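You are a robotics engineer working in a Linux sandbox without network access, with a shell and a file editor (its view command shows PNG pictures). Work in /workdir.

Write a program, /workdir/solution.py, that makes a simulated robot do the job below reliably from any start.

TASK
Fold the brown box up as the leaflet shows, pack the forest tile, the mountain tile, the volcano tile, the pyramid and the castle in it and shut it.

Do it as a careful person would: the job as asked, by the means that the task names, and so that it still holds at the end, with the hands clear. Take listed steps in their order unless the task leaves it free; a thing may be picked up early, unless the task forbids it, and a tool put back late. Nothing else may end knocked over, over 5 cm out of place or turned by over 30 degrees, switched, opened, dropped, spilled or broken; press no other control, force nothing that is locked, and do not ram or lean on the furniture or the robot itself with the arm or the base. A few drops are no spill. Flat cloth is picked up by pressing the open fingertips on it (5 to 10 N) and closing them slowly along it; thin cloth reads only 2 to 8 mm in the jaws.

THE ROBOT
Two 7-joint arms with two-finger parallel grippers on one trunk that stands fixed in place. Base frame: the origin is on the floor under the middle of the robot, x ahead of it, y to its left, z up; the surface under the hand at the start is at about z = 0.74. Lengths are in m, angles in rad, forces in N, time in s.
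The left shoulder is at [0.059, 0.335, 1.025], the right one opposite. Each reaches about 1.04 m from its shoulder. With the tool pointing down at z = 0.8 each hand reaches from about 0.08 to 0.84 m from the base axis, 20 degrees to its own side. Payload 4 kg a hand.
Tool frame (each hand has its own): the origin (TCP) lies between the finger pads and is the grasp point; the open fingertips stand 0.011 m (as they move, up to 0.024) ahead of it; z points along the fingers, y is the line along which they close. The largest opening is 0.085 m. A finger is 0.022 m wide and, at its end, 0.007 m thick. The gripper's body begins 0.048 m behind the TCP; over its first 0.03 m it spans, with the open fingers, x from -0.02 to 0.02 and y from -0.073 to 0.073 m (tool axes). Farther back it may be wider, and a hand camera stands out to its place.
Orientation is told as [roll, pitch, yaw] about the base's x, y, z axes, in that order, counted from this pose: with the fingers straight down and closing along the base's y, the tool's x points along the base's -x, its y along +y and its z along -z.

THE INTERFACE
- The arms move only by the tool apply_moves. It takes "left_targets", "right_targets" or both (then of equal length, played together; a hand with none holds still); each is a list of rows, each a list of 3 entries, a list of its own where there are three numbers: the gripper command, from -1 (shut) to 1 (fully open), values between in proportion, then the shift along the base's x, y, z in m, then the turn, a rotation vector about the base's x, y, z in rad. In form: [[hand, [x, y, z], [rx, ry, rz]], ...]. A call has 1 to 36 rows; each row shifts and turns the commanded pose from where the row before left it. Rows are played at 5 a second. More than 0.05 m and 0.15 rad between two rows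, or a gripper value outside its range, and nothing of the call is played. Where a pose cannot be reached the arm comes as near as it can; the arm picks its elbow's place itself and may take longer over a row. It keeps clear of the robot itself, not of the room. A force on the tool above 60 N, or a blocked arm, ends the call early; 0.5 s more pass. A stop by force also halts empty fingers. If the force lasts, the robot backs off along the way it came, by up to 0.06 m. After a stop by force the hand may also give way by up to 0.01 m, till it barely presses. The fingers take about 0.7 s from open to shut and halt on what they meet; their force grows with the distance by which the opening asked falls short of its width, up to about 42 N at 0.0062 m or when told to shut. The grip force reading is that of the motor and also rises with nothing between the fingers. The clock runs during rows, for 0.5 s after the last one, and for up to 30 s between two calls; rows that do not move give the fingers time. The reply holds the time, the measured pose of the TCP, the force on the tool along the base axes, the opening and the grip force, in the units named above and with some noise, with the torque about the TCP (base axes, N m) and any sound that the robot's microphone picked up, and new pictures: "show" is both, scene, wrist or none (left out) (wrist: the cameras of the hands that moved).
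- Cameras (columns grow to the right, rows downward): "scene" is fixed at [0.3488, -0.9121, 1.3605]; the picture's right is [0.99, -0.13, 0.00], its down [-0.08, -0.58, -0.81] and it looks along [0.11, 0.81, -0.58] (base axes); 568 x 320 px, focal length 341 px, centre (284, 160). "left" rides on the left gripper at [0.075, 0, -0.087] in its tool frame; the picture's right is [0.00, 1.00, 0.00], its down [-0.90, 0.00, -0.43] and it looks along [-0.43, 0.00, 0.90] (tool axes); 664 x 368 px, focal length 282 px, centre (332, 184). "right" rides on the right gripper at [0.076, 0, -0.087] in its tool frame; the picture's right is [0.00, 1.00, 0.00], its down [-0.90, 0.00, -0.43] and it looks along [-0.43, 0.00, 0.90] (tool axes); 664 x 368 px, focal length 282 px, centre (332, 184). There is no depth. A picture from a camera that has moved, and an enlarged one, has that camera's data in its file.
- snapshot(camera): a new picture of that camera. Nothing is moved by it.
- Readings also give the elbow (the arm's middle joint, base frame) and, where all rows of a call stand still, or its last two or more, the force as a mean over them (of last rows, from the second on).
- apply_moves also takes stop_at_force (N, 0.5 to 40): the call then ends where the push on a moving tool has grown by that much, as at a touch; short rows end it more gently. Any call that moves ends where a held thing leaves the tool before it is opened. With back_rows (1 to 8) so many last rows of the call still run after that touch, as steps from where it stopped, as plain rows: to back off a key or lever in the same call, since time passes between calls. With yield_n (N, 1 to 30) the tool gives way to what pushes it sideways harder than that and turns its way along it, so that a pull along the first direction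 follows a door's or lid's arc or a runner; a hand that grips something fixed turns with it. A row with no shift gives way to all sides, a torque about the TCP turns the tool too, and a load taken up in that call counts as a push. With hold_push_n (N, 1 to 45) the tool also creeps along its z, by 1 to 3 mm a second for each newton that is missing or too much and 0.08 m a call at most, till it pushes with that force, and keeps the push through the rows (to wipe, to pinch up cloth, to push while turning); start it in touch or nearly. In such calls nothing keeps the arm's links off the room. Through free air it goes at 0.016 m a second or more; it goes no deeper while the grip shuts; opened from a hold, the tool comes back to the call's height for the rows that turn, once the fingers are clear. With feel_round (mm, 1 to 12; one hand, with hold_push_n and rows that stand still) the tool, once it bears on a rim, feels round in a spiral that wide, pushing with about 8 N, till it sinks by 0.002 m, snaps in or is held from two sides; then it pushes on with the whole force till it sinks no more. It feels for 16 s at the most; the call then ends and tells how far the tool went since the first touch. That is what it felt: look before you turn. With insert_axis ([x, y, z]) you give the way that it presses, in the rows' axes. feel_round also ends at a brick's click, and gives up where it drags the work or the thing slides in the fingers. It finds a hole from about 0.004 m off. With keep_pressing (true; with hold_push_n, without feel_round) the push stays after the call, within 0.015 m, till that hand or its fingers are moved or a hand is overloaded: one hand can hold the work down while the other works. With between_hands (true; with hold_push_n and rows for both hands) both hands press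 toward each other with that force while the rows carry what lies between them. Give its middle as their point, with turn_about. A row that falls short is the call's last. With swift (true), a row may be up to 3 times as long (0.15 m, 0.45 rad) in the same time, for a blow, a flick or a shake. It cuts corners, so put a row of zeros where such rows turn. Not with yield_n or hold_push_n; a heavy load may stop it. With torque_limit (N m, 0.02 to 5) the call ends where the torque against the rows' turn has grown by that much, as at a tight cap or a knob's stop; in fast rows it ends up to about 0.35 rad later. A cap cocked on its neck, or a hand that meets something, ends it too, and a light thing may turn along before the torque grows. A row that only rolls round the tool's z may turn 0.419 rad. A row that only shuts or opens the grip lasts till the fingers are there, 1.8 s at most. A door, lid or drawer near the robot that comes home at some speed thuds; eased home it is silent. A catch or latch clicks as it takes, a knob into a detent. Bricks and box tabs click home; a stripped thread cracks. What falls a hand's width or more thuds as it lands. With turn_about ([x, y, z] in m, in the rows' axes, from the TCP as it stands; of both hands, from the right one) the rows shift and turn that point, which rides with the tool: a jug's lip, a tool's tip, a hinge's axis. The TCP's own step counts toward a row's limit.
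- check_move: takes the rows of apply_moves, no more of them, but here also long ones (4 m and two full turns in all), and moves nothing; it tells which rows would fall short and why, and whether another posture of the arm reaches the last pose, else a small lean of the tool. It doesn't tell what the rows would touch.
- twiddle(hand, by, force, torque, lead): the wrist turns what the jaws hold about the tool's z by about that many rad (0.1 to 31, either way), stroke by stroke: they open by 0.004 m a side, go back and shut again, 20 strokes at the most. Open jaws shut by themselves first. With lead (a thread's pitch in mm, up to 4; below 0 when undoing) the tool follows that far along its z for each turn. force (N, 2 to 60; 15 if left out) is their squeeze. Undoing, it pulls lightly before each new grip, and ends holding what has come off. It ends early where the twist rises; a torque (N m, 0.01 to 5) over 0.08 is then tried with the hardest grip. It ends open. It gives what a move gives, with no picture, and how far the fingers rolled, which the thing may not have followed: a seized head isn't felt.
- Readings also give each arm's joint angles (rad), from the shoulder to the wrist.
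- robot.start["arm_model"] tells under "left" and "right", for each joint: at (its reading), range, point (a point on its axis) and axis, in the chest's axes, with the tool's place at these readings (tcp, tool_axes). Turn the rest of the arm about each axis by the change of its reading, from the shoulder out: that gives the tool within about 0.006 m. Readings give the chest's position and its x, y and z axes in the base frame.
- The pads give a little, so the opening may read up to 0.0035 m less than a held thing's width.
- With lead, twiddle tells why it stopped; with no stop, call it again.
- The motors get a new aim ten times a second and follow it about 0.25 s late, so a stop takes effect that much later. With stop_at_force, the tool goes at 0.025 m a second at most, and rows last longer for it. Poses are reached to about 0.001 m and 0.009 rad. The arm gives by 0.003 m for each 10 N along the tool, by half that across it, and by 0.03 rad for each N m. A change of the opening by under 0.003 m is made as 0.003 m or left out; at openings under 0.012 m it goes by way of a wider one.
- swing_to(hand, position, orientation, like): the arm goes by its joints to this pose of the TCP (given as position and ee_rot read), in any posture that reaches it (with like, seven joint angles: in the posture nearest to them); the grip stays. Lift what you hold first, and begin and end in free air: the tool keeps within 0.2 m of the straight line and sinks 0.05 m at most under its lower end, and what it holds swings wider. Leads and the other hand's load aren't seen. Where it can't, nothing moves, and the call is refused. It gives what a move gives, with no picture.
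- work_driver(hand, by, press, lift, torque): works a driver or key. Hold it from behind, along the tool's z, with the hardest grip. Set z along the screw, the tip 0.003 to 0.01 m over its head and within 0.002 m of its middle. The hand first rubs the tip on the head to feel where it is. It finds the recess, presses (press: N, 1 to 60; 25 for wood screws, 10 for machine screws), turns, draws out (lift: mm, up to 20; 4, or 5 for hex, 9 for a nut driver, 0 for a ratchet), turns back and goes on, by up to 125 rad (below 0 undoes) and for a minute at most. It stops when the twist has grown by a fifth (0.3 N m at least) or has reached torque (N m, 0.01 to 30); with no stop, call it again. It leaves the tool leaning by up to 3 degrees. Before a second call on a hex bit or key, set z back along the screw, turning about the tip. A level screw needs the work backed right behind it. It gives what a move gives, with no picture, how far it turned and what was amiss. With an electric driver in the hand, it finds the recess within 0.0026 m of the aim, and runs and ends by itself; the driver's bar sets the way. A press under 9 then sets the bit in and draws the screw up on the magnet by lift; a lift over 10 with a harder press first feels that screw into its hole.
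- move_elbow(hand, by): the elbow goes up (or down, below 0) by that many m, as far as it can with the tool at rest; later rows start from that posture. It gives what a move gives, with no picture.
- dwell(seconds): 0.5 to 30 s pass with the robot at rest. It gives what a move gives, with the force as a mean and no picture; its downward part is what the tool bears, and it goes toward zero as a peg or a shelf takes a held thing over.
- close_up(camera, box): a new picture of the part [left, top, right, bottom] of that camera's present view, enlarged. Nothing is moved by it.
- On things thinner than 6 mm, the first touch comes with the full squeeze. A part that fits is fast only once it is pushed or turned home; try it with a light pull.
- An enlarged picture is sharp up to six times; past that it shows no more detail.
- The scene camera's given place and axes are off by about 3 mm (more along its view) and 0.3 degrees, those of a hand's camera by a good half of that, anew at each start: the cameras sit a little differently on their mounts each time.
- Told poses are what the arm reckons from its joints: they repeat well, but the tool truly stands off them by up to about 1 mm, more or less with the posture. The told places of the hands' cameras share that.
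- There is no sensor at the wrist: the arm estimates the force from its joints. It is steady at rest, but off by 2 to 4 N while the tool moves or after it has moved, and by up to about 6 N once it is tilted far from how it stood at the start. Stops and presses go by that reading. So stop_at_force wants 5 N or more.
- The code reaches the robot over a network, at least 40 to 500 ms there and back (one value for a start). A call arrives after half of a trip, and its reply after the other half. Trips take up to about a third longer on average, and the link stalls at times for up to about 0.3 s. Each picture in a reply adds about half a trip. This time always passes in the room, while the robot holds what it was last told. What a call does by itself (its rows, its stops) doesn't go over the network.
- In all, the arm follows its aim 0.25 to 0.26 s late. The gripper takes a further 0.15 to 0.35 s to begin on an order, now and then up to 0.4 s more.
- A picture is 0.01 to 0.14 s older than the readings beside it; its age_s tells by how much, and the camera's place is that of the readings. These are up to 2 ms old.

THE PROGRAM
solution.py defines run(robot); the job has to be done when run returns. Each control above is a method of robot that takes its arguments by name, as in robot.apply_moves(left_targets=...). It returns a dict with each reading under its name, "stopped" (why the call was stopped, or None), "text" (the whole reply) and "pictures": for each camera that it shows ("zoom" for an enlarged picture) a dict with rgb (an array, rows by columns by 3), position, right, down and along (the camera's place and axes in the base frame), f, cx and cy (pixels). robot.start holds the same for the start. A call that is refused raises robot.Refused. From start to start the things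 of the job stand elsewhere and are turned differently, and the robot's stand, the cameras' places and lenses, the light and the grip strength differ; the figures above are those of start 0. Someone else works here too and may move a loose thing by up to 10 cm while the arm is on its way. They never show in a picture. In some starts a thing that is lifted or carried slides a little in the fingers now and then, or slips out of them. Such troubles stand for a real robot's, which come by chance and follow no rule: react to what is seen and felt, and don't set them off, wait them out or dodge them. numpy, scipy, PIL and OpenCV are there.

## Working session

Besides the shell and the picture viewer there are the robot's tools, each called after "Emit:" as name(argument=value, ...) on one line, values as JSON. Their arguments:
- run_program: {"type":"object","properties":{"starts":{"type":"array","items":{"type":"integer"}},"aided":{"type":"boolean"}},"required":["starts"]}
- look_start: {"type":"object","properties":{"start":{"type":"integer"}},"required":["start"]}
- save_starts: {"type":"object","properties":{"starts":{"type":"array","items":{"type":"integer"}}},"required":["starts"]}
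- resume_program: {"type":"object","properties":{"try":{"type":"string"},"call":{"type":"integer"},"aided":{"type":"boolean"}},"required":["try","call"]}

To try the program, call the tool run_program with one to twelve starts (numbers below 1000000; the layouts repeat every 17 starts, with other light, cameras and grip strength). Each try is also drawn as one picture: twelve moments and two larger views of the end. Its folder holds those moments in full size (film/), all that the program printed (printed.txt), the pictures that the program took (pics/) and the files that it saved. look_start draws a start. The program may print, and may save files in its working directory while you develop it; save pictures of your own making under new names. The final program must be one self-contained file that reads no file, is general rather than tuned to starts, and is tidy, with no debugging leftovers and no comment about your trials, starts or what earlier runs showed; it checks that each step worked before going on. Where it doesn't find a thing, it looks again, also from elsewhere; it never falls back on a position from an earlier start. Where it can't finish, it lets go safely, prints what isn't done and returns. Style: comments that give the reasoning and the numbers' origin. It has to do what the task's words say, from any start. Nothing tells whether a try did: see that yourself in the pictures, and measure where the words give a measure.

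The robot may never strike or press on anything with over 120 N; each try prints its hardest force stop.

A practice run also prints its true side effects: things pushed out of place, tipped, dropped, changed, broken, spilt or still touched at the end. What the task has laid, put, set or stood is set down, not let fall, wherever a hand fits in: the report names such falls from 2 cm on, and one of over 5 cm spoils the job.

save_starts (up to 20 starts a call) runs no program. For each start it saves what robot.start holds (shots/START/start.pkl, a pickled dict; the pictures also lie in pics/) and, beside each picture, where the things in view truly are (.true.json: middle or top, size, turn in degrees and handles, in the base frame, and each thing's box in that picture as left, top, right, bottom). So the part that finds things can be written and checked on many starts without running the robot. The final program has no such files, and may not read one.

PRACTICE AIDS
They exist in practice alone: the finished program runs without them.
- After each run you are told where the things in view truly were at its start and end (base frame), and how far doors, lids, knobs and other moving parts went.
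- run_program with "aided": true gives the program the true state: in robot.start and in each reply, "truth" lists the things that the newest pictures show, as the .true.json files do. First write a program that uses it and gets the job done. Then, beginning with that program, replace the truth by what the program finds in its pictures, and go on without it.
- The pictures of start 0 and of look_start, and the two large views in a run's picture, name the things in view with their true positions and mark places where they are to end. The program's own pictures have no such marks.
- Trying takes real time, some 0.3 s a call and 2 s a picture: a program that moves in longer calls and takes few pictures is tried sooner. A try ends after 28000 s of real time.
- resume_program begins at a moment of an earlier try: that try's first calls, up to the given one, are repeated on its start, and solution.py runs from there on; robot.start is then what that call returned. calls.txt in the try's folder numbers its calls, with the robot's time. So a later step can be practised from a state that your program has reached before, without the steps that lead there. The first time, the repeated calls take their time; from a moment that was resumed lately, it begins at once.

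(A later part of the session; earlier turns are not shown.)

Emit:
run_program(starts=[20,22,30,32], aided=true)

```text
start 20: the program ran to its end; ended at 23 s after 5 calls; force stops 0; side effects: none; picture: runs/053_start20/film.png
truly, at the start (base frame, m): brown box middle [0.468, -0.114, 0.741], turned 145.0 degrees; forest tile middle [0.54, 0.227, 0.756], turned 10.0 degrees; brown box inside top [0.467, -0.115, 0.743], turned 145.0 degrees; mountain tile middle [0.457, 0.212, 0.756], turned 10.0 degrees; volcano tile middle [0.373, 0.197, 0.756], turned 10.0 degrees; pyramid middle [0.515, 0.141, 0.756], turned 10.0 degrees; castle middle [0.426, 0.125, 0.756], turned 10.0 degrees; brown box left side middle [0.567, -0.183, 0.741], turned to 0.0 degrees (shut 90.0, open 0.0); brown box front wall middle [0.528, -0.026, 0.741], turned to -0.0 degrees (shut 90.0, open 0.0); brown box left front ear middle [0.628, -0.094, 0.741], turned to -0.0 degrees (shut 90.0, open 0.0); brown box wall top middle [0.544, -0.003, 0.741], turned to -0.0 degrees (shut 90.0, open 0.0); brown box back wall middle [0.407, -0.201, 0.741], turned to -0.0 degrees (shut 90.0, open 0.0); brown box left back ear middle [0.507, -0.269, 0.741], turned to 0.0 degrees (shut 90.0, open 0.0); brown box inner wall middle [0.56, 0.019, 0.741], turned to -0.0 degrees (shut 90.0, open 0.0); brown box right side middle [0.368, -0.045, 0.741], turned to 0.0 degrees (shut 90.0, open 0.0); flannel middle [0.626, 0.401, 0.756], its own corners [[0.742, 0.45, 0.741], [0.678, 0.367, 0.741], [0.547, 0.332, 0.741], [0.552, 0.481, 0.741]], 33% lying open
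truly, at the end (base frame, m): brown box middle [0.468, -0.114, 0.741], turned 145.0 degrees; brown box inside top [0.467, -0.115, 0.743], turned 145.0 degrees; volcano tile middle [0.373, 0.197, 0.756], turned 10.0 degrees; pyramid middle [0.515, 0.141, 0.756], turned 10.0 degrees; castle middle [0.426, 0.125, 0.756], turned 10.0 degrees; brown box wall top middle [0.544, -0.003, 0.741], turned to -0.0 degrees (shut 90.0, open 0.0); brown box lid middle [0.35, -0.284, 0.741], turned to 0.0 degrees (shut 90.0, open 0.0); brown box front wall middle [0.528, -0.026, 0.741], turned to -0.0 degrees (shut 90.0, open 0.0); brown box inner wall middle [0.56, 0.019, 0.741], turned to -0.0 degrees (shut 90.0, open 0.0); brown box lid flap middle [0.295, -0.364, 0.741], turned to 0.0 degrees (shut 90.0, open 0.0); brown box back wall middle [0.407, -0.201, 0.741], turned to -0.0 degrees (shut 90.0, open 0.0); brown box right lid wing middle [0.257, -0.224, 0.741], turned to 0.0 degrees (shut 90.0, open 0.0); brown box left lid wing middle [0.439, -0.35, 0.741], turned to 0.0 degrees (shut 90.0, open 0.0); brown box left front ear middle [0.628, -0.094, 0.741], turned to -0.0 degrees (shut 90.0, open 0.0); brown box right front ear middle [0.429, 0.043, 0.741], turned to -0.0 degrees (shut 90.0, open 0.0); brown box right back ear middle [0.308, -0.132, 0.741], turned to 0.0 degrees (shut 90.0, open 0.0)
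truly, parts that move: brown box left side turns from 90 (shut) to 0 (open) degrees: 0 at the start, 0 to 0 on the way, 0 at the end; brown box front wall turns from 90 (shut) to 0 (open) degrees: -0 at the start, -0 to -0 on the way, -0 at the end; brown box left front ear turns from 90 (shut) to 0 (open) degrees: -0 at the start, -0 to -0 on the way, -0 at the end; brown box wall top turns from 90 (shut) to 0 (open) degrees: -0 at the start, -0 to -0 on the way, -0 at the end; brown box back wall turns from 90 (shut) to 0 (open) degrees: -0 at the start, -0 to -0 on the way, -0 at the end; brown box left back ear turns from 90 (shut) to 0 (open) degrees: 0 at the start, 0 to 0 on the way, 0 at the end; brown box inner wall turns from 90 (shut) to 0 (open) degrees: -0 at the start, -0 to -0 on the way, -0 at the end; brown box right side turns from 90 (shut) to 0 (open) degrees: 0 at the start, 0 to 0 on the way, 0 at the end
[array([ 0. , -0.5, -1.1]), array([-0.3, -1.5, -0.1])]

start 22: the program ran to its end; ended at 14 s after 3 calls; force stops 0; side effects: none; picture: runs/053_start22/film.png
truly, at the start (base frame, m): brown box middle [0.58, -0.142, 0.741], turned -172.0 degrees; forest tile middle [0.545, 0.089, 0.756], turned 179.0 degrees; brown box inside top [0.58, -0.144, 0.743], turned -172.0 degrees; mountain tile middle [0.63, 0.088, 0.756], turned 179.0 degrees; volcano tile middle [0.715, 0.088, 0.756], turned 179.0 degrees; pyramid middle [0.586, 0.169, 0.756], turned 179.0 degrees; castle middle [0.676, 0.168, 0.756], turned 179.0 degrees; brown box right side middle [0.46, -0.158, 0.741], turned to 0.0 degrees (shut 90.0, open 0.0); brown box right front ear middle [0.446, -0.052, 0.741], turned to -0.0 degrees (shut 90.0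, open 0.0); tile board middle [0.63, 0.128, 0.743], turned -91.0 degrees; brown box right back ear middle [0.474, -0.263, 0.741], turned to 0.0 degrees (shut 90.0, open 0.0); brown box front wall middle [0.566, -0.037, 0.741], turned to -0.0 degrees (shut 90.0, open 0.0); brown box wall top middle [0.562, -0.009, 0.741], turned to -0.0 degrees (shut 90.0, open 0.0); brown box inner wall middle [0.558, 0.018, 0.741], turned to -0.0 degrees (shut 90.0, open 0.0); brown box back wall middle [0.594, -0.248, 0.741], turned to -0.0 degrees (shut 90.0, open 0.0); brown box right lid wing middle [0.497, -0.366, 0.741], turned to 0.0 degrees (shut 90.0, open 0.0)
truly, at the end (base frame, m): brown box middle [0.58, -0.142, 0.741], turned -172.0 degrees; forest tile middle [0.545, 0.089, 0.756], turned 179.0 degrees; brown box inside top [0.58, -0.144, 0.743], turned -172.0 degrees; mountain tile middle [0.63, 0.088, 0.756], turned 179.0 degrees; volcano tile middle [0.715, 0.088, 0.756], turned 179.0 degrees; pyramid middle [0.586, 0.169, 0.756], turned 179.0 degrees; castle middle [0.676, 0.168, 0.756], turned 179.0 degrees; brown box wall top middle [0.562, -0.009, 0.741], turned to -0.0 degrees (shut 90.0, open 0.0); brown box front wall middle [0.566, -0.037, 0.741], turned to -0.0 degrees (shut 90.0, open 0.0); brown box lid middle [0.607, -0.348, 0.741], turned to 0.0 degrees (shut 90.0, open 0.0); brown box inner wall middle [0.558, 0.018, 0.741], turned to -0.0 degrees (shut 90.0, open 0.0); brown box lid flap middle [0.62, -0.444, 0.741], turned to 0.0 degrees (shut 90.0, open 0.0); brown box back wall middle [0.594, -0.248, 0.741], turned to -0.0 degrees (shut 90.0, open 0.0); brown box left lid wing middle [0.717, -0.336, 0.741], turned to 0.0 degrees (shut 90.0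, open 0.0); brown box right lid wing middle [0.497, -0.366, 0.741], turned to 0.0 degrees (shut 90.0, open 0.0); brown box right front ear middle [0.446, -0.052, 0.741], turned to -0.0 degrees (shut 90.0, open 0.0)
truly, parts that move: brown box right side turns from 90 (shut) to 0 (open) degrees: 0 at the start, 0 to 0 on the way, 0 at the end; brown box right front ear turns from 90 (shut) to 0 (open) degrees: -0 at the start, -0 to -0 on the way, -0 at the end; brown box right back ear turns from 90 (shut) to 0 (open) degrees: 0 at the start, 0 to 0 on the way, 0 at the end; brown box front wall turns from 90 (shut) to 0 (open) degrees: -0 at the start, -0 to -0 on the way, -0 at the end; brown box wall top turns from 90 (shut) to 0 (open) degrees: -0 at the start, -0 to -0 on the way, -0 at the end; brown box inner wall turns from 90 (shut) to 0 (open) degrees: -0 at the start, -0 to -0 on the way, -0 at the end; brown box back wall turns from 90 (shut) to 0 (open) degrees: -0 at the start, -0 to -0 on the way, -0 at the end; brown box right lid wing turns from 90 (shut) to 0 (open) degrees: 0 at the start, 0 to 0 on the way, 0 at the end
[array([ 0.2, -0.7, -0.3]), array([-0.3, -0.1,  0.6])]

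start 30: the program ran to its end; ended at 13 s after 3 calls; force stops 0; side effects: none; picture: runs/053_start30/film.png
truly, at the start (base frame, m): brown box middle [0.548, -0.238, 0.741], turned 178.0 degrees; forest tile middle [0.51, 0.067, 0.756], turned 163.0 degrees; brown box inside top [0.548, -0.24, 0.743], turned 178.0 degrees; mountain tile middle [0.591, 0.042, 0.756], turned 163.0 degrees; volcano tile middle [0.672, 0.016, 0.756], turned 163.0 degrees; pyramid middle [0.571, 0.131, 0.756], turned 163.0 degrees; castle middle [0.657, 0.105, 0.756], turned 163.0 degrees; tile board middle [0.603, 0.08, 0.743], turned -107.0 degrees; brown box right side middle [0.427, -0.234, 0.741], turned to 0.0 degrees (shut 90.0, open 0.0); brown box right back ear middle [0.424, -0.34, 0.741], turned to 0.0 degrees (shut 90.0, open 0.0); brown box back wall middle [0.545, -0.344, 0.741], turned to -0.0 degrees (shut 90.0, open 0.0); brown box right front ear middle [0.431, -0.127, 0.741], turned to -0.0 degrees (shut 90.0, open 0.0); brown box front wall middle [0.552, -0.132, 0.741], turned to -0.0 degrees (shut 90.0, open 0.0); flannel middle [0.776, 0.301, 0.756], its own corners [[0.892, 0.35, 0.741], [0.828, 0.267, 0.741], [0.698, 0.232, 0.741], [0.702, 0.381, 0.741]], 33% lying open; brown box wall top middle [0.553, -0.104, 0.741], turned to -0.0 degrees (shut 90.0, open 0.0); brown box right lid wing middle [0.431, -0.445, 0.741], turned to 0.0 degrees (shut 90.0, open 0.0)
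truly, at the end (base frame, m): brown box middle [0.548, -0.238, 0.741], turned 178.0 degrees; forest tile middle [0.51, 0.067, 0.756], turned 163.0 degrees; brown box inside top [0.548, -0.24, 0.743], turned 178.0 degrees; mountain tile middle [0.591, 0.042, 0.756], turned 163.0 degrees; volcano tile middle [0.672, 0.016, 0.756], turned 163.0 degrees; pyramid middle [0.571, 0.131, 0.756], turned 163.0 degrees; brown box lid middle [0.542, -0.445, 0.741], turned to 0.0 degrees (shut 90.0, open 0.0); brown box wall top middle [0.553, -0.104, 0.741], turned to -0.0 degrees (shut 90.0, open 0.0); brown box front wall middle [0.552, -0.132, 0.741], turned to -0.0 degrees (shut 90.0, open 0.0); brown box inner wall middle [0.553, -0.077, 0.741], turned to -0.0 degrees (shut 90.0, open 0.0); brown box lid flap middle [0.538, -0.542, 0.741], turned to 0.0 degrees (shut 90.0, open 0.0); brown box back wall middle [0.545, -0.344, 0.741], turned to -0.0 degrees (shut 90.0, open 0.0); brown box right lid wing middle [0.431, -0.445, 0.741], turned to 0.0 degrees (shut 90.0, open 0.0); brown box left lid wing middle [0.652, -0.452, 0.741], turned to 0.0 degrees (shut 90.0, open 0.0); brown box left front ear middle [0.673, -0.135, 0.741], turned to -0.0 degrees (shut 90.0, open 0.0); brown box right front ear middle [0.431, -0.127, 0.741], turned to -0.0 degrees (shut 90.0, open 0.0)
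truly, parts that move: brown box right side turns from 90 (shut) to 0 (open) degrees: 0 at the start, 0 to 0 on the way, 0 at the end; brown box right back ear turns from 90 (shut) to 0 (open) degrees: 0 at the start, 0 to 0 on the way, 0 at the end; brown box back wall turns from 90 (shut) to 0 (open) degrees: -0 at the start, -0 to -0 on the way, -0 at the end; brown box right front ear turns from 90 (shut) to 0 (open) degrees: -0 at the start, -0 to -0 on the way, -0 at the end; brown box front wall turns from 90 (shut) to 0 (open) degrees: -0 at the start, -0 to -0 on the way, -0 at the end; brown box wall top turns from 90 (shut) to 0 (open) degrees: -0 at the start, -0 to -0 on the way, -0 at the end; brown box right lid wing turns from 90 (shut) to 0 (open) degrees: 0 at the start, 0 to 0 on the way, 0 at the end; brown box inner wall turns from 90 (shut) to 0 (open) degrees: -0 at the start, -0 to -0 on the way, -0 at the end
[array([ 1.4, -0.6, -1. ]), array([ 0.2, -0.3, -0.3])]

start 32: the program ran to its end; ended at 20 s after 4 calls; force stops 0; side effects: none; picture: runs/053_start32/film.png
truly, at the start (base frame, m): brown box middle [0.441, -0.05, 0.741], turned -151.0 degrees; forest tile middle [0.452, 0.197, 0.756], turned -87.0 degrees; brown box inside top [0.441, -0.052, 0.743], turned -151.0 degrees; mountain tile middle [0.447, 0.281, 0.756], turned -87.0 degrees; volcano tile middle [0.442, 0.366, 0.756], turned -87.0 degrees; pyramid middle [0.37, 0.232, 0.756], turned -87.0 degrees; castle middle [0.365, 0.321, 0.756], turned -87.0 degrees; brown box front wall middle [0.389, 0.043, 0.741], turned to -0.0 degrees (shut 90.0, open 0.0); brown box wall top middle [0.376, 0.067, 0.741], turned to -0.0 degrees (shut 90.0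, open 0.0); tile board middle [0.407, 0.279, 0.743], turned 3.0 degrees; brown box right front ear middle [0.283, -0.014, 0.741], turned to -0.0 degrees (shut 90.0, open 0.0); brown box right side middle [0.334, -0.109, 0.741], turned to 0.0 degrees (shut 90.0, open 0.0); brown box inner wall middle [0.363, 0.091, 0.741], turned to 0.0 degrees (shut 90.0, open 0.0); flannel middle [0.676, 0.45, 0.756], its own corners [[0.792, 0.5, 0.741], [0.728, 0.417, 0.741], [0.598, 0.381, 0.741], [0.602, 0.531, 0.741]], 33% lying open; brown box left front ear middle [0.495, 0.102, 0.741], turned to -0.0 degrees (shut 90.0, open 0.0); brown box left side middle [0.547, 0.008, 0.741], turned to 0.0 degrees (shut 90.0, open 0.0)
truly, at the end (base frame, m): brown box middle [0.441, -0.05, 0.741], turned -151.0 degrees; forest tile middle [0.452, 0.197, 0.756], turned -87.0 degrees; brown box inside top [0.441, -0.052, 0.743], turned -151.0 degrees; mountain tile middle [0.447, 0.281, 0.756], turned -87.0 degrees; volcano tile middle [0.442, 0.366, 0.756], turned -87.0 degrees; pyramid middle [0.37, 0.232, 0.756], turned -87.0 degrees; castle middle [0.365, 0.321, 0.756], turned -87.0 degrees; brown box lid middle [0.541, -0.232, 0.741], turned to 0.0 degrees (shut 90.0, open 0.0); brown box wall top middle [0.376, 0.067, 0.741], turned to -0.0 degrees (shut 90.0, open 0.0); brown box front wall middle [0.389, 0.043, 0.741], turned to -0.0 degrees (shut 90.0, open 0.0); brown box inner wall middle [0.363, 0.091, 0.741], turned to 0.0 degrees (shut 90.0, open 0.0); brown box lid flap middle [0.587, -0.316, 0.741], turned to 0.0 degrees (shut 90.0, open 0.0); brown box back wall middle [0.492, -0.143, 0.741], turned to -0.0 degrees (shut 90.0, open 0.0); brown box right lid wing middle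 [0.445, -0.288, 0.741], turned to 0.0 degrees (shut 90.0, open 0.0); brown box left lid wing middle [0.639, -0.181, 0.741], turned to 0.0 degrees (shut 90.0, open 0.0); brown box left front ear middle [0.495, 0.102, 0.741], turned to -0.0 degrees (shut 90.0, open 0.0)
truly, parts that move: brown box front wall turns from 90 (shut) to 0 (open) degrees: -0 at the start, -0 to -0 on the way, -0 at the end; brown box wall top turns from 90 (shut) to 0 (open) degrees: -0 at the start, -0 to -0 on the way, -0 at the end; brown box right front ear turns from 90 (shut) to 0 (open) degrees: -0 at the start, -0 to -0 on the way, -0 at the end; brown box right side turns from 90 (shut) to 0 (open) degrees: 0 at the start, 0 to 0 on the way, 0 at the end; brown box inner wall turns from 90 (shut) to 0 (open) degrees: 0 at the start, 0 to 0 on the way, 0 at the end; brown box left front ear turns from 90 (shut) to 0 (open) degrees: -0 at the start, -0 to -0 on the way, -0 at the end; brown box left side turns from 90 (shut) to 0 (open) degrees: 0 at the start, 0 to 0 on the way, 0 at the end; brown box lid turns from 90 (shut) to 0 (open) degrees: 0 at the start, 0 to 0 on the way, 0 at the end
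[array([-0.1,  1.5, -0.5]), array([ 0.1, -0.6, -0.8])]
```

```bash
cd /workdir; ls -la --time-style=full-iso runs/05[3-6]*/survey.pkl runs/05[3-6]*/*/survey.pkl 2>/dev/null
```

```text
-rw-r--r-- 1 agent agent 4415159 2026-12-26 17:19:02.546870920 +0000 runs/053_start20/survey.pkl
-rw-r--r-- 1 agent agent 4415378 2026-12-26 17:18:53.768062230 +0000 runs/053_start22/survey.pkl
-rw-r--r-- 1 agent agent 4415334 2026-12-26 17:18:51.147993830 +0000 runs/053_start30/survey.pkl
-rw-r--r-- 1 agent agent 4415460 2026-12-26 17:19:04.495994393 +0000 runs/053_start32/survey.pkl
```

```bash
cd /workdir && ls && cat m.sh && ls src dev runs | head -100
```

```text
__pycache__
b.sh
dev
fitc.py
lay.py
m.sh
mont.py
ortho.py
pics
runs
shots
solution.py
src
start0
#!/bin/bash
# join source parts into solution.py
out=/workdir/solution.py; : > $out; first=1
for f in "$@"; do [ $first = 1 ] || printf '\n\n' >> $out; cat /workdir/src/$f.py >> $out; first=0; done
python3 -m py_compile $out && echo ok
dev:
e1.py
e2.py
e3.py
e4.py
e5.py
e6.py
e7.py
e8.py
e9.py
e_tuck.py
lib.py
lib0.py
ops.py
ref_close.py

runs:
002_start4
003_start0
004_start0
005_start0
006_start0
007_start0
008_start0
009_start0
010_start0
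011_start0
012_start0
013_start0
014_start0
015_start0
016_start0
017_start0
018_start0
019_start0
020_start0
021_start0
022_start0
023_start0
024_start0
025_start0
026_start0
027_start0
028_start0
029_start0
030_start0
031_start0
032_start0
033_start0
034_start0
035_start0
036_start0
037_start0
038_start0
039_start0
040_start0
041_start0
042_start0
043_start0
044_start0
045_start0
046_start0
047_start0
048_start0
049_start0
050_start0
051_start0
052_start0
053_start20
053_start22
053_start30
053_start32

src:
a_rig.py
x_survey.py
```

```bash
cd /workdir && cat src/a_rig.py && cat src/x_survey.py
```

```text
"""Fold the tile box from its flat blank, pack the five tiles and shut the lid.

Lengths are in mm, angles in degrees and forces in N; only Rig and View deal in the robot's units.
The box frame has its origin on the table under the middle of the box's floor: u runs across the
box (+u is the side far from the robot), v toward the front wall, z up.

Creased card springs back to 0.5 to 0.6 of the angle it was bent to. So panels that have to stand
by themselves (sides, ears, flap) are bent far past square, while the lid's wings are bent only to
square: their spring against the side walls is all that keeps the lid shut.
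"""
import itertools
import re

import cv2
import numpy as np
from scipy.spatial.transform import Rotation

DEG = np.pi / 180
TABLE = 740.0
UP = np.array([0.0, 0.0, 1.0])
HANDS = ("left", "right")
FINGERS_DOWN = np.diag([-1.0, 1.0, -1.0])
SHOULDER = {"left": np.array([59.0, 335, 1025]), "right": np.array([59.0, -335, 1025])}
WRIST = 310.0               # from the TCP back to the wrist's centre (arm_model)
WRIST_RANGE = (255, 720)    # from the shoulder, with the elbow folded and almost straight


class Trouble(Exception):
    """A step that could not be done; the text says which."""


def sin(a):
    return np.sin(a * DEG)


def cos(a):
    return np.cos(a * DEG)


def turn(vector):
    """Rotation matrix of a rotation vector in degrees."""
    return Rotation.from_rotvec(np.asarray(vector, float) * DEG).as_matrix()


def about_z(a):
    return np.array([[cos(a), -sin(a), 0], [sin(a), cos(a), 0], [0, 0, 1]])


def wrap(a, period=360):
    return (a + period / 2) % period - period / 2


def finger_length(opening):
    """How far the fingertips stand ahead of the TCP: 24 mm shut, 11 mm open, on an arc between."""
    return np.interp(opening, [0, 20, 40, 60, 85], [24, 23.7, 22, 18.7, 11])


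class Pose:
    """A hand's TCP, its yaw, the way its wrist leans (x, y) and its opening.

    Yaw is kept wound rather than wrapped, so that the last joint never has to pass its stop: the
    left hand works between 0 and 330, the right one between 0 and -330.
    """

    def __init__(self, p, yaw, lean=(0, 0), opening=0):
        self.p = np.array(p, float)
        self.yaw = yaw
        self.lean = np.array(lean, float)
        self.opening = opening
        self.R = turn([-self.lean[1], self.lean[0], 0]) @ about_z(yaw) @ FINGERS_DOWN

    @property
    def tip(self):
        return self.p + self.R[:, 2] * finger_length(self.opening)

    @property
    def wrist(self):
        return self.p - self.R[:, 2] * WRIST

    def toward(self, other, t):
        return Pose(self.p + (other.p - self.p) * t, self.yaw + (other.yaw - self.yaw) * t,
                    self.lean + (other.lean - self.lean) * t, other.opening)

    def moved(self, shift):
        return Pose(self.p + shift, self.yaw, self.lean, self.opening)

    def opened(self, opening):
        return Pose(self.p, self.yaw, self.lean, opening)

    def at_height(self, z):
        """The same pose with the fingertips z above the table."""
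        return self.moved(UP * (TABLE + z - self.tip[2]))


def reach_margin(hand, wrist):
    """How far a wrist place (or an array of them) lies inside the arm's range."""
    d = np.linalg.norm(wrist - SHOULDER[hand], axis=-1)
    return np.minimum(d - WRIST_RANGE[0], WRIST_RANGE[1] - d)


class Frame:
    """A place and a heading on the table."""

    def __init__(self, x, y, yaw):
        self.x, self.y, self.yaw = x, y, yaw

    @property
    def R(self):
        return about_z(self.yaw)

    def world(self, p):
        return np.asarray(p, float) @ self.R.T + [self.x, self.y, TABLE]

    def local(self, p):
        return (np.asarray(p, float) - [self.x, self.y, TABLE]) @ self.R

    def pose(self, p, yaw, lean=(0, 0), opening=0, spot=(0, 0)):
        """The pose that puts a spot of the fingertips at p.

        The spot is told from the middle between the tips, along u and v as they lie on the hand
        before it leans. A finger's end is 22 mm wide and 7 mm thick.
        """
        q = Pose([0, 0, 0], yaw + self.yaw, self.R[:2, :2] @ lean, opening)
        in_tool = (about_z(yaw) @ FINGERS_DOWN).T @ [*spot, 0] + UP * finger_length(opening)
        return q.moved(self.world(p) - q.R @ in_tool)


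class Rig:
    """The two arms. Rows are relative, so the commanded pose of each hand is tracked in `aim`."""

    def __init__(self, robot):
        self.robot = robot
        self.reply = robot.start
        self.model = robot.start["arm_model"]
        self.aim = {}
        for hand, sense in zip(HANDS, (1, -1)):
            q = self.pose(hand, sense * (180 - self.reply[hand + "_joint angles"][6] / DEG))
            self.aim[hand] = q.opened(min(q.opening, 85))

    def pose(self, hand, near=None):
        """The measured pose, with its yaw wound like the commanded one."""
        near = self.aim[hand].yaw if near is None else near
        R = Rotation.from_euler("xyz", self.reply[hand + "_ee_rot"]).as_matrix()
        flat = max(np.hypot(R[0, 2], R[1, 2]), 1e-9)
        lean = R[:2, 2] / flat * np.arctan2(flat, R[2, 2]) / DEG
        upright = turn([lean[1], -lean[0], 0]) @ R
        yaw = near + wrap(np.arctan2(upright[1, 0], upright[0, 0]) / DEG - near)
        return Pose(np.array(self.reply[hand + "_position"]) * 1000, yaw, lean, self.width(hand))

    def width(self, hand):
        return self.reply[hand + "_gripper_width"] * 1000

    def force(self, hand):
        return np.array(self.reply[hand + "_ft_force"])

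    def adopt(self, hand):
        """Take the measured pose as the commanded one, as the robot does when it ends a call."""
        self.aim[hand] = self.pose(hand).opened(self.aim[hand].opening)

    def dwell(self, seconds):
        self.reply = self.robot.dwell(seconds=seconds)

    def _rows(self, hand, way, step):
        poses, last = [], self.aim[hand]
        for q in [way] if isinstance(way, Pose) else way:
            angle = np.hypot(q.yaw - last.yaw, np.linalg.norm(q.lean - last.lean))
            # 7.5 degrees a row stays under the limit of 0.15 rad when turn and lean add up.
            n = max(1, int(np.ceil(max(np.linalg.norm(q.p - last.p) / step, angle / 7.5) - 1e-6)))
            poses += [last.toward(q, (k + 1) / n) for k in range(n)]
            last = q
        return poses

    def move(self, ways, step=40, rest=1, show="none", **limits):
        """Lead each hand of `ways` through its pose or list of poses, `step` mm a row at most.

        Returns why the robot ended the move early, or None.
        """
        plan = {hand: self._rows(hand, way, step) for hand, way in ways.items()}
        count = max(len(poses) for poses in plan.values()) + rest
        for poses in plan.values():
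            poses += poses[-1:] * (count - len(poses))
        for first in range(0, count, 36):
            targets = {}
            for hand, poses in plan.items():
                chain = [self.aim[hand]] + poses[first:first + 36]
                targets[hand + "_targets"] = [
                    [float(np.clip(b.opening / 42.5 - 1, -1, 1)), ((b.p - a.p) / 1000).tolist(),
                     Rotation.from_matrix(b.R @ a.R.T).as_rotvec().tolist()]
                    for a, b in zip(chain, chain[1:])]
                self.aim[hand] = chain[-1]
            self.reply = self.robot.apply_moves(
                **targets, **limits, show=show if first + 36 >= count else "none")
            stopped = self.reply["stopped"]
            if stopped or (limits and "out of reach" in self.reply["text"]):
                row = re.search(r"row (\d+)", stopped or "")
                for hand, poses in plan.items():
                    if row:
                        self.aim[hand] = poses[min(first + int(row.group(1)), count) - 1]
                    self.adopt(hand)
                return stopped or "out of reach"
        return None

    def travel(self, ways, step=40, rest=0, show="none"):
        """A move that ends in free air, where the hand has to arrive as told."""
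        ways = {hand: [way] if isinstance(way, Pose) else way for hand, way in ways.items()}
        for _ in range(3):
            starts = {hand: self.aim[hand] for hand in ways}
            stopped = self.move(ways, step, rest, show)
            if stopped and "left the tool" not in stopped:
                raise Trouble("a hand ran into something: " + stopped)
            # Lifting off pressed card reads as a lost load and ends the call: go on from there.
            for hand, way in ways.items():
                ways[hand] = self._ahead(starts[hand], way, self.aim[hand]) if stopped else way[-1:]
            astray = [h for h in ways if np.linalg.norm(self.pose(h).p - self.aim[h].p) > 2.5]
            if not stopped and not astray:
                return
            for hand in astray:
                self.adopt(hand)
        if max(np.linalg.norm(self.pose(h).p - way[-1].p) for h, way in ways.items()) > 15:
            raise Trouble("a hand did not get where it was sent")

    @staticmethod
    def _ahead(start, way, now):
        """The poses of a way that still lie ahead of `now`."""
        def detour(a, b):
            return (np.linalg.norm(now.p - a.p) + np.linalg.norm(b.p - now.p)
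                    - np.linalg.norm(b.p - a.p))
        return way[int(np.argmin([detour(a, b) for a, b in zip([start] + way, way)])):]

    def over(self, hand, goal, height):
        """The way to `goal` that crosses with the fingertips at least `height` above the table."""
        def lifted(q):
            return q.at_height(max(height, q.tip[2] - TABLE))
        return [lifted(self.aim[hand]), lifted(goal), goal]

    def give(self, hand):
        """Compliance of the fingertips in mm per N.

        Measured by pressing on the table: 1200 N m/rad in the four big joints, 700 in the wrist,
        and the stated give of 0.15 mm/N across the tool and nearly twice that along it.
        """
        model, angles = self.model[hand], self.reply[hand + "_joint angles"]
        points = np.array(model["point"] + [model["tcp"]])
        axes = np.array(model["axis"])
        for i in range(7):
            R = turn(axes[i] * (angles[i] - model["at"][i]) / DEG)
            points[i + 1:] = (points[i + 1:] - points[i]) @ R.T + points[i]
            axes[i + 1:] = axes[i + 1:] @ R.T
        along = self.aim[hand].R[:, 2]
        J = np.cross(axes, points[7] + along * 0.02 - points[:7]).T
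        joints = 1000 * (J / ([1200] * 4 + [700] * 3)) @ J.T
        return joints + 0.15 * np.eye(3) + 0.13 * np.outer(along, along)

    @staticmethod
    def loaded(q, force, give):
        """The aim that leaves the tool at q while `force` acts on it; 2 mm is the joints' slack."""
        return q.moved(-give @ force - 2 * UP)

    def press(self, spots, force):
        """Come down from just above and bear on each hand's spot with `force`, straight down."""
        self.travel({hand: q.moved(10 * UP) for hand, q in spots.items()}, rest=1)
        free = {hand: self.force(hand) for hand in spots}
        give = {hand: self.give(hand) for hand in spots}
        ways = {hand: [q, self.loaded(q, UP * min(force, 30), give[hand])]
                for hand, q in spots.items()}
        for _ in range(4):
            self.move(ways, step=6)
            lack = {hand: force - (self.force(hand) - free[hand])[2] for hand in spots}
            if max(map(abs, lack.values())) < 3.5:
                return
            ways = {hand: self.aim[hand].moved(-give[hand] @ UP * lack[hand]) for hand in spots}
        if max(lack.values()) > force / 2:
            raise Trouble("the card could not be held down")

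    def bend(self, hand, q, limit=24):
        """Make up for the arm's give until the tool really stands at q, or pushes with `limit`."""
        for _ in range(2):
            miss = q.p - self.pose(hand).p
            if np.linalg.norm(miss) < 0.8 or np.linalg.norm(self.force(hand)) > limit:
                return
            self.move({hand: self.aim[hand].moved(miss)}, step=4)
import pickle
def run(robot):
    rig=Rig(robot); out=[]; T=Frame(0,0,0)
    def snap(ways):
        rig.travel(ways,rest=1,show='wrist'); out.append(dict(rig.reply))
    snap({'left':rig.over('left',T.pose([470,110,320],0,opening=85),320),'right':rig.over('right',T.pose([480,-220,320],-90,opening=85),320)})
    snap({'left':T.pose([450,60,320],180,opening=85),'right':T.pose([480,-330,320],-270,opening=85)})
    b=[t for t in robot.start['truth'] if t['name']=='brown box'][0]
    B=Frame(b['centre'][0]*1000,b['centre'][1]*1000,wrap(b['yaw']-180))
    snap({'left':B.pose([0,120,120],90,(0,15),85),'right':B.pose([0,-205,120],-270,(0,-10),85)})
    pickle.dump((b,out),open('survey.pkl','wb'))
    print([np.round(rig.pose(h).p-rig.aim[h].p,1) for h in HANDS])
```

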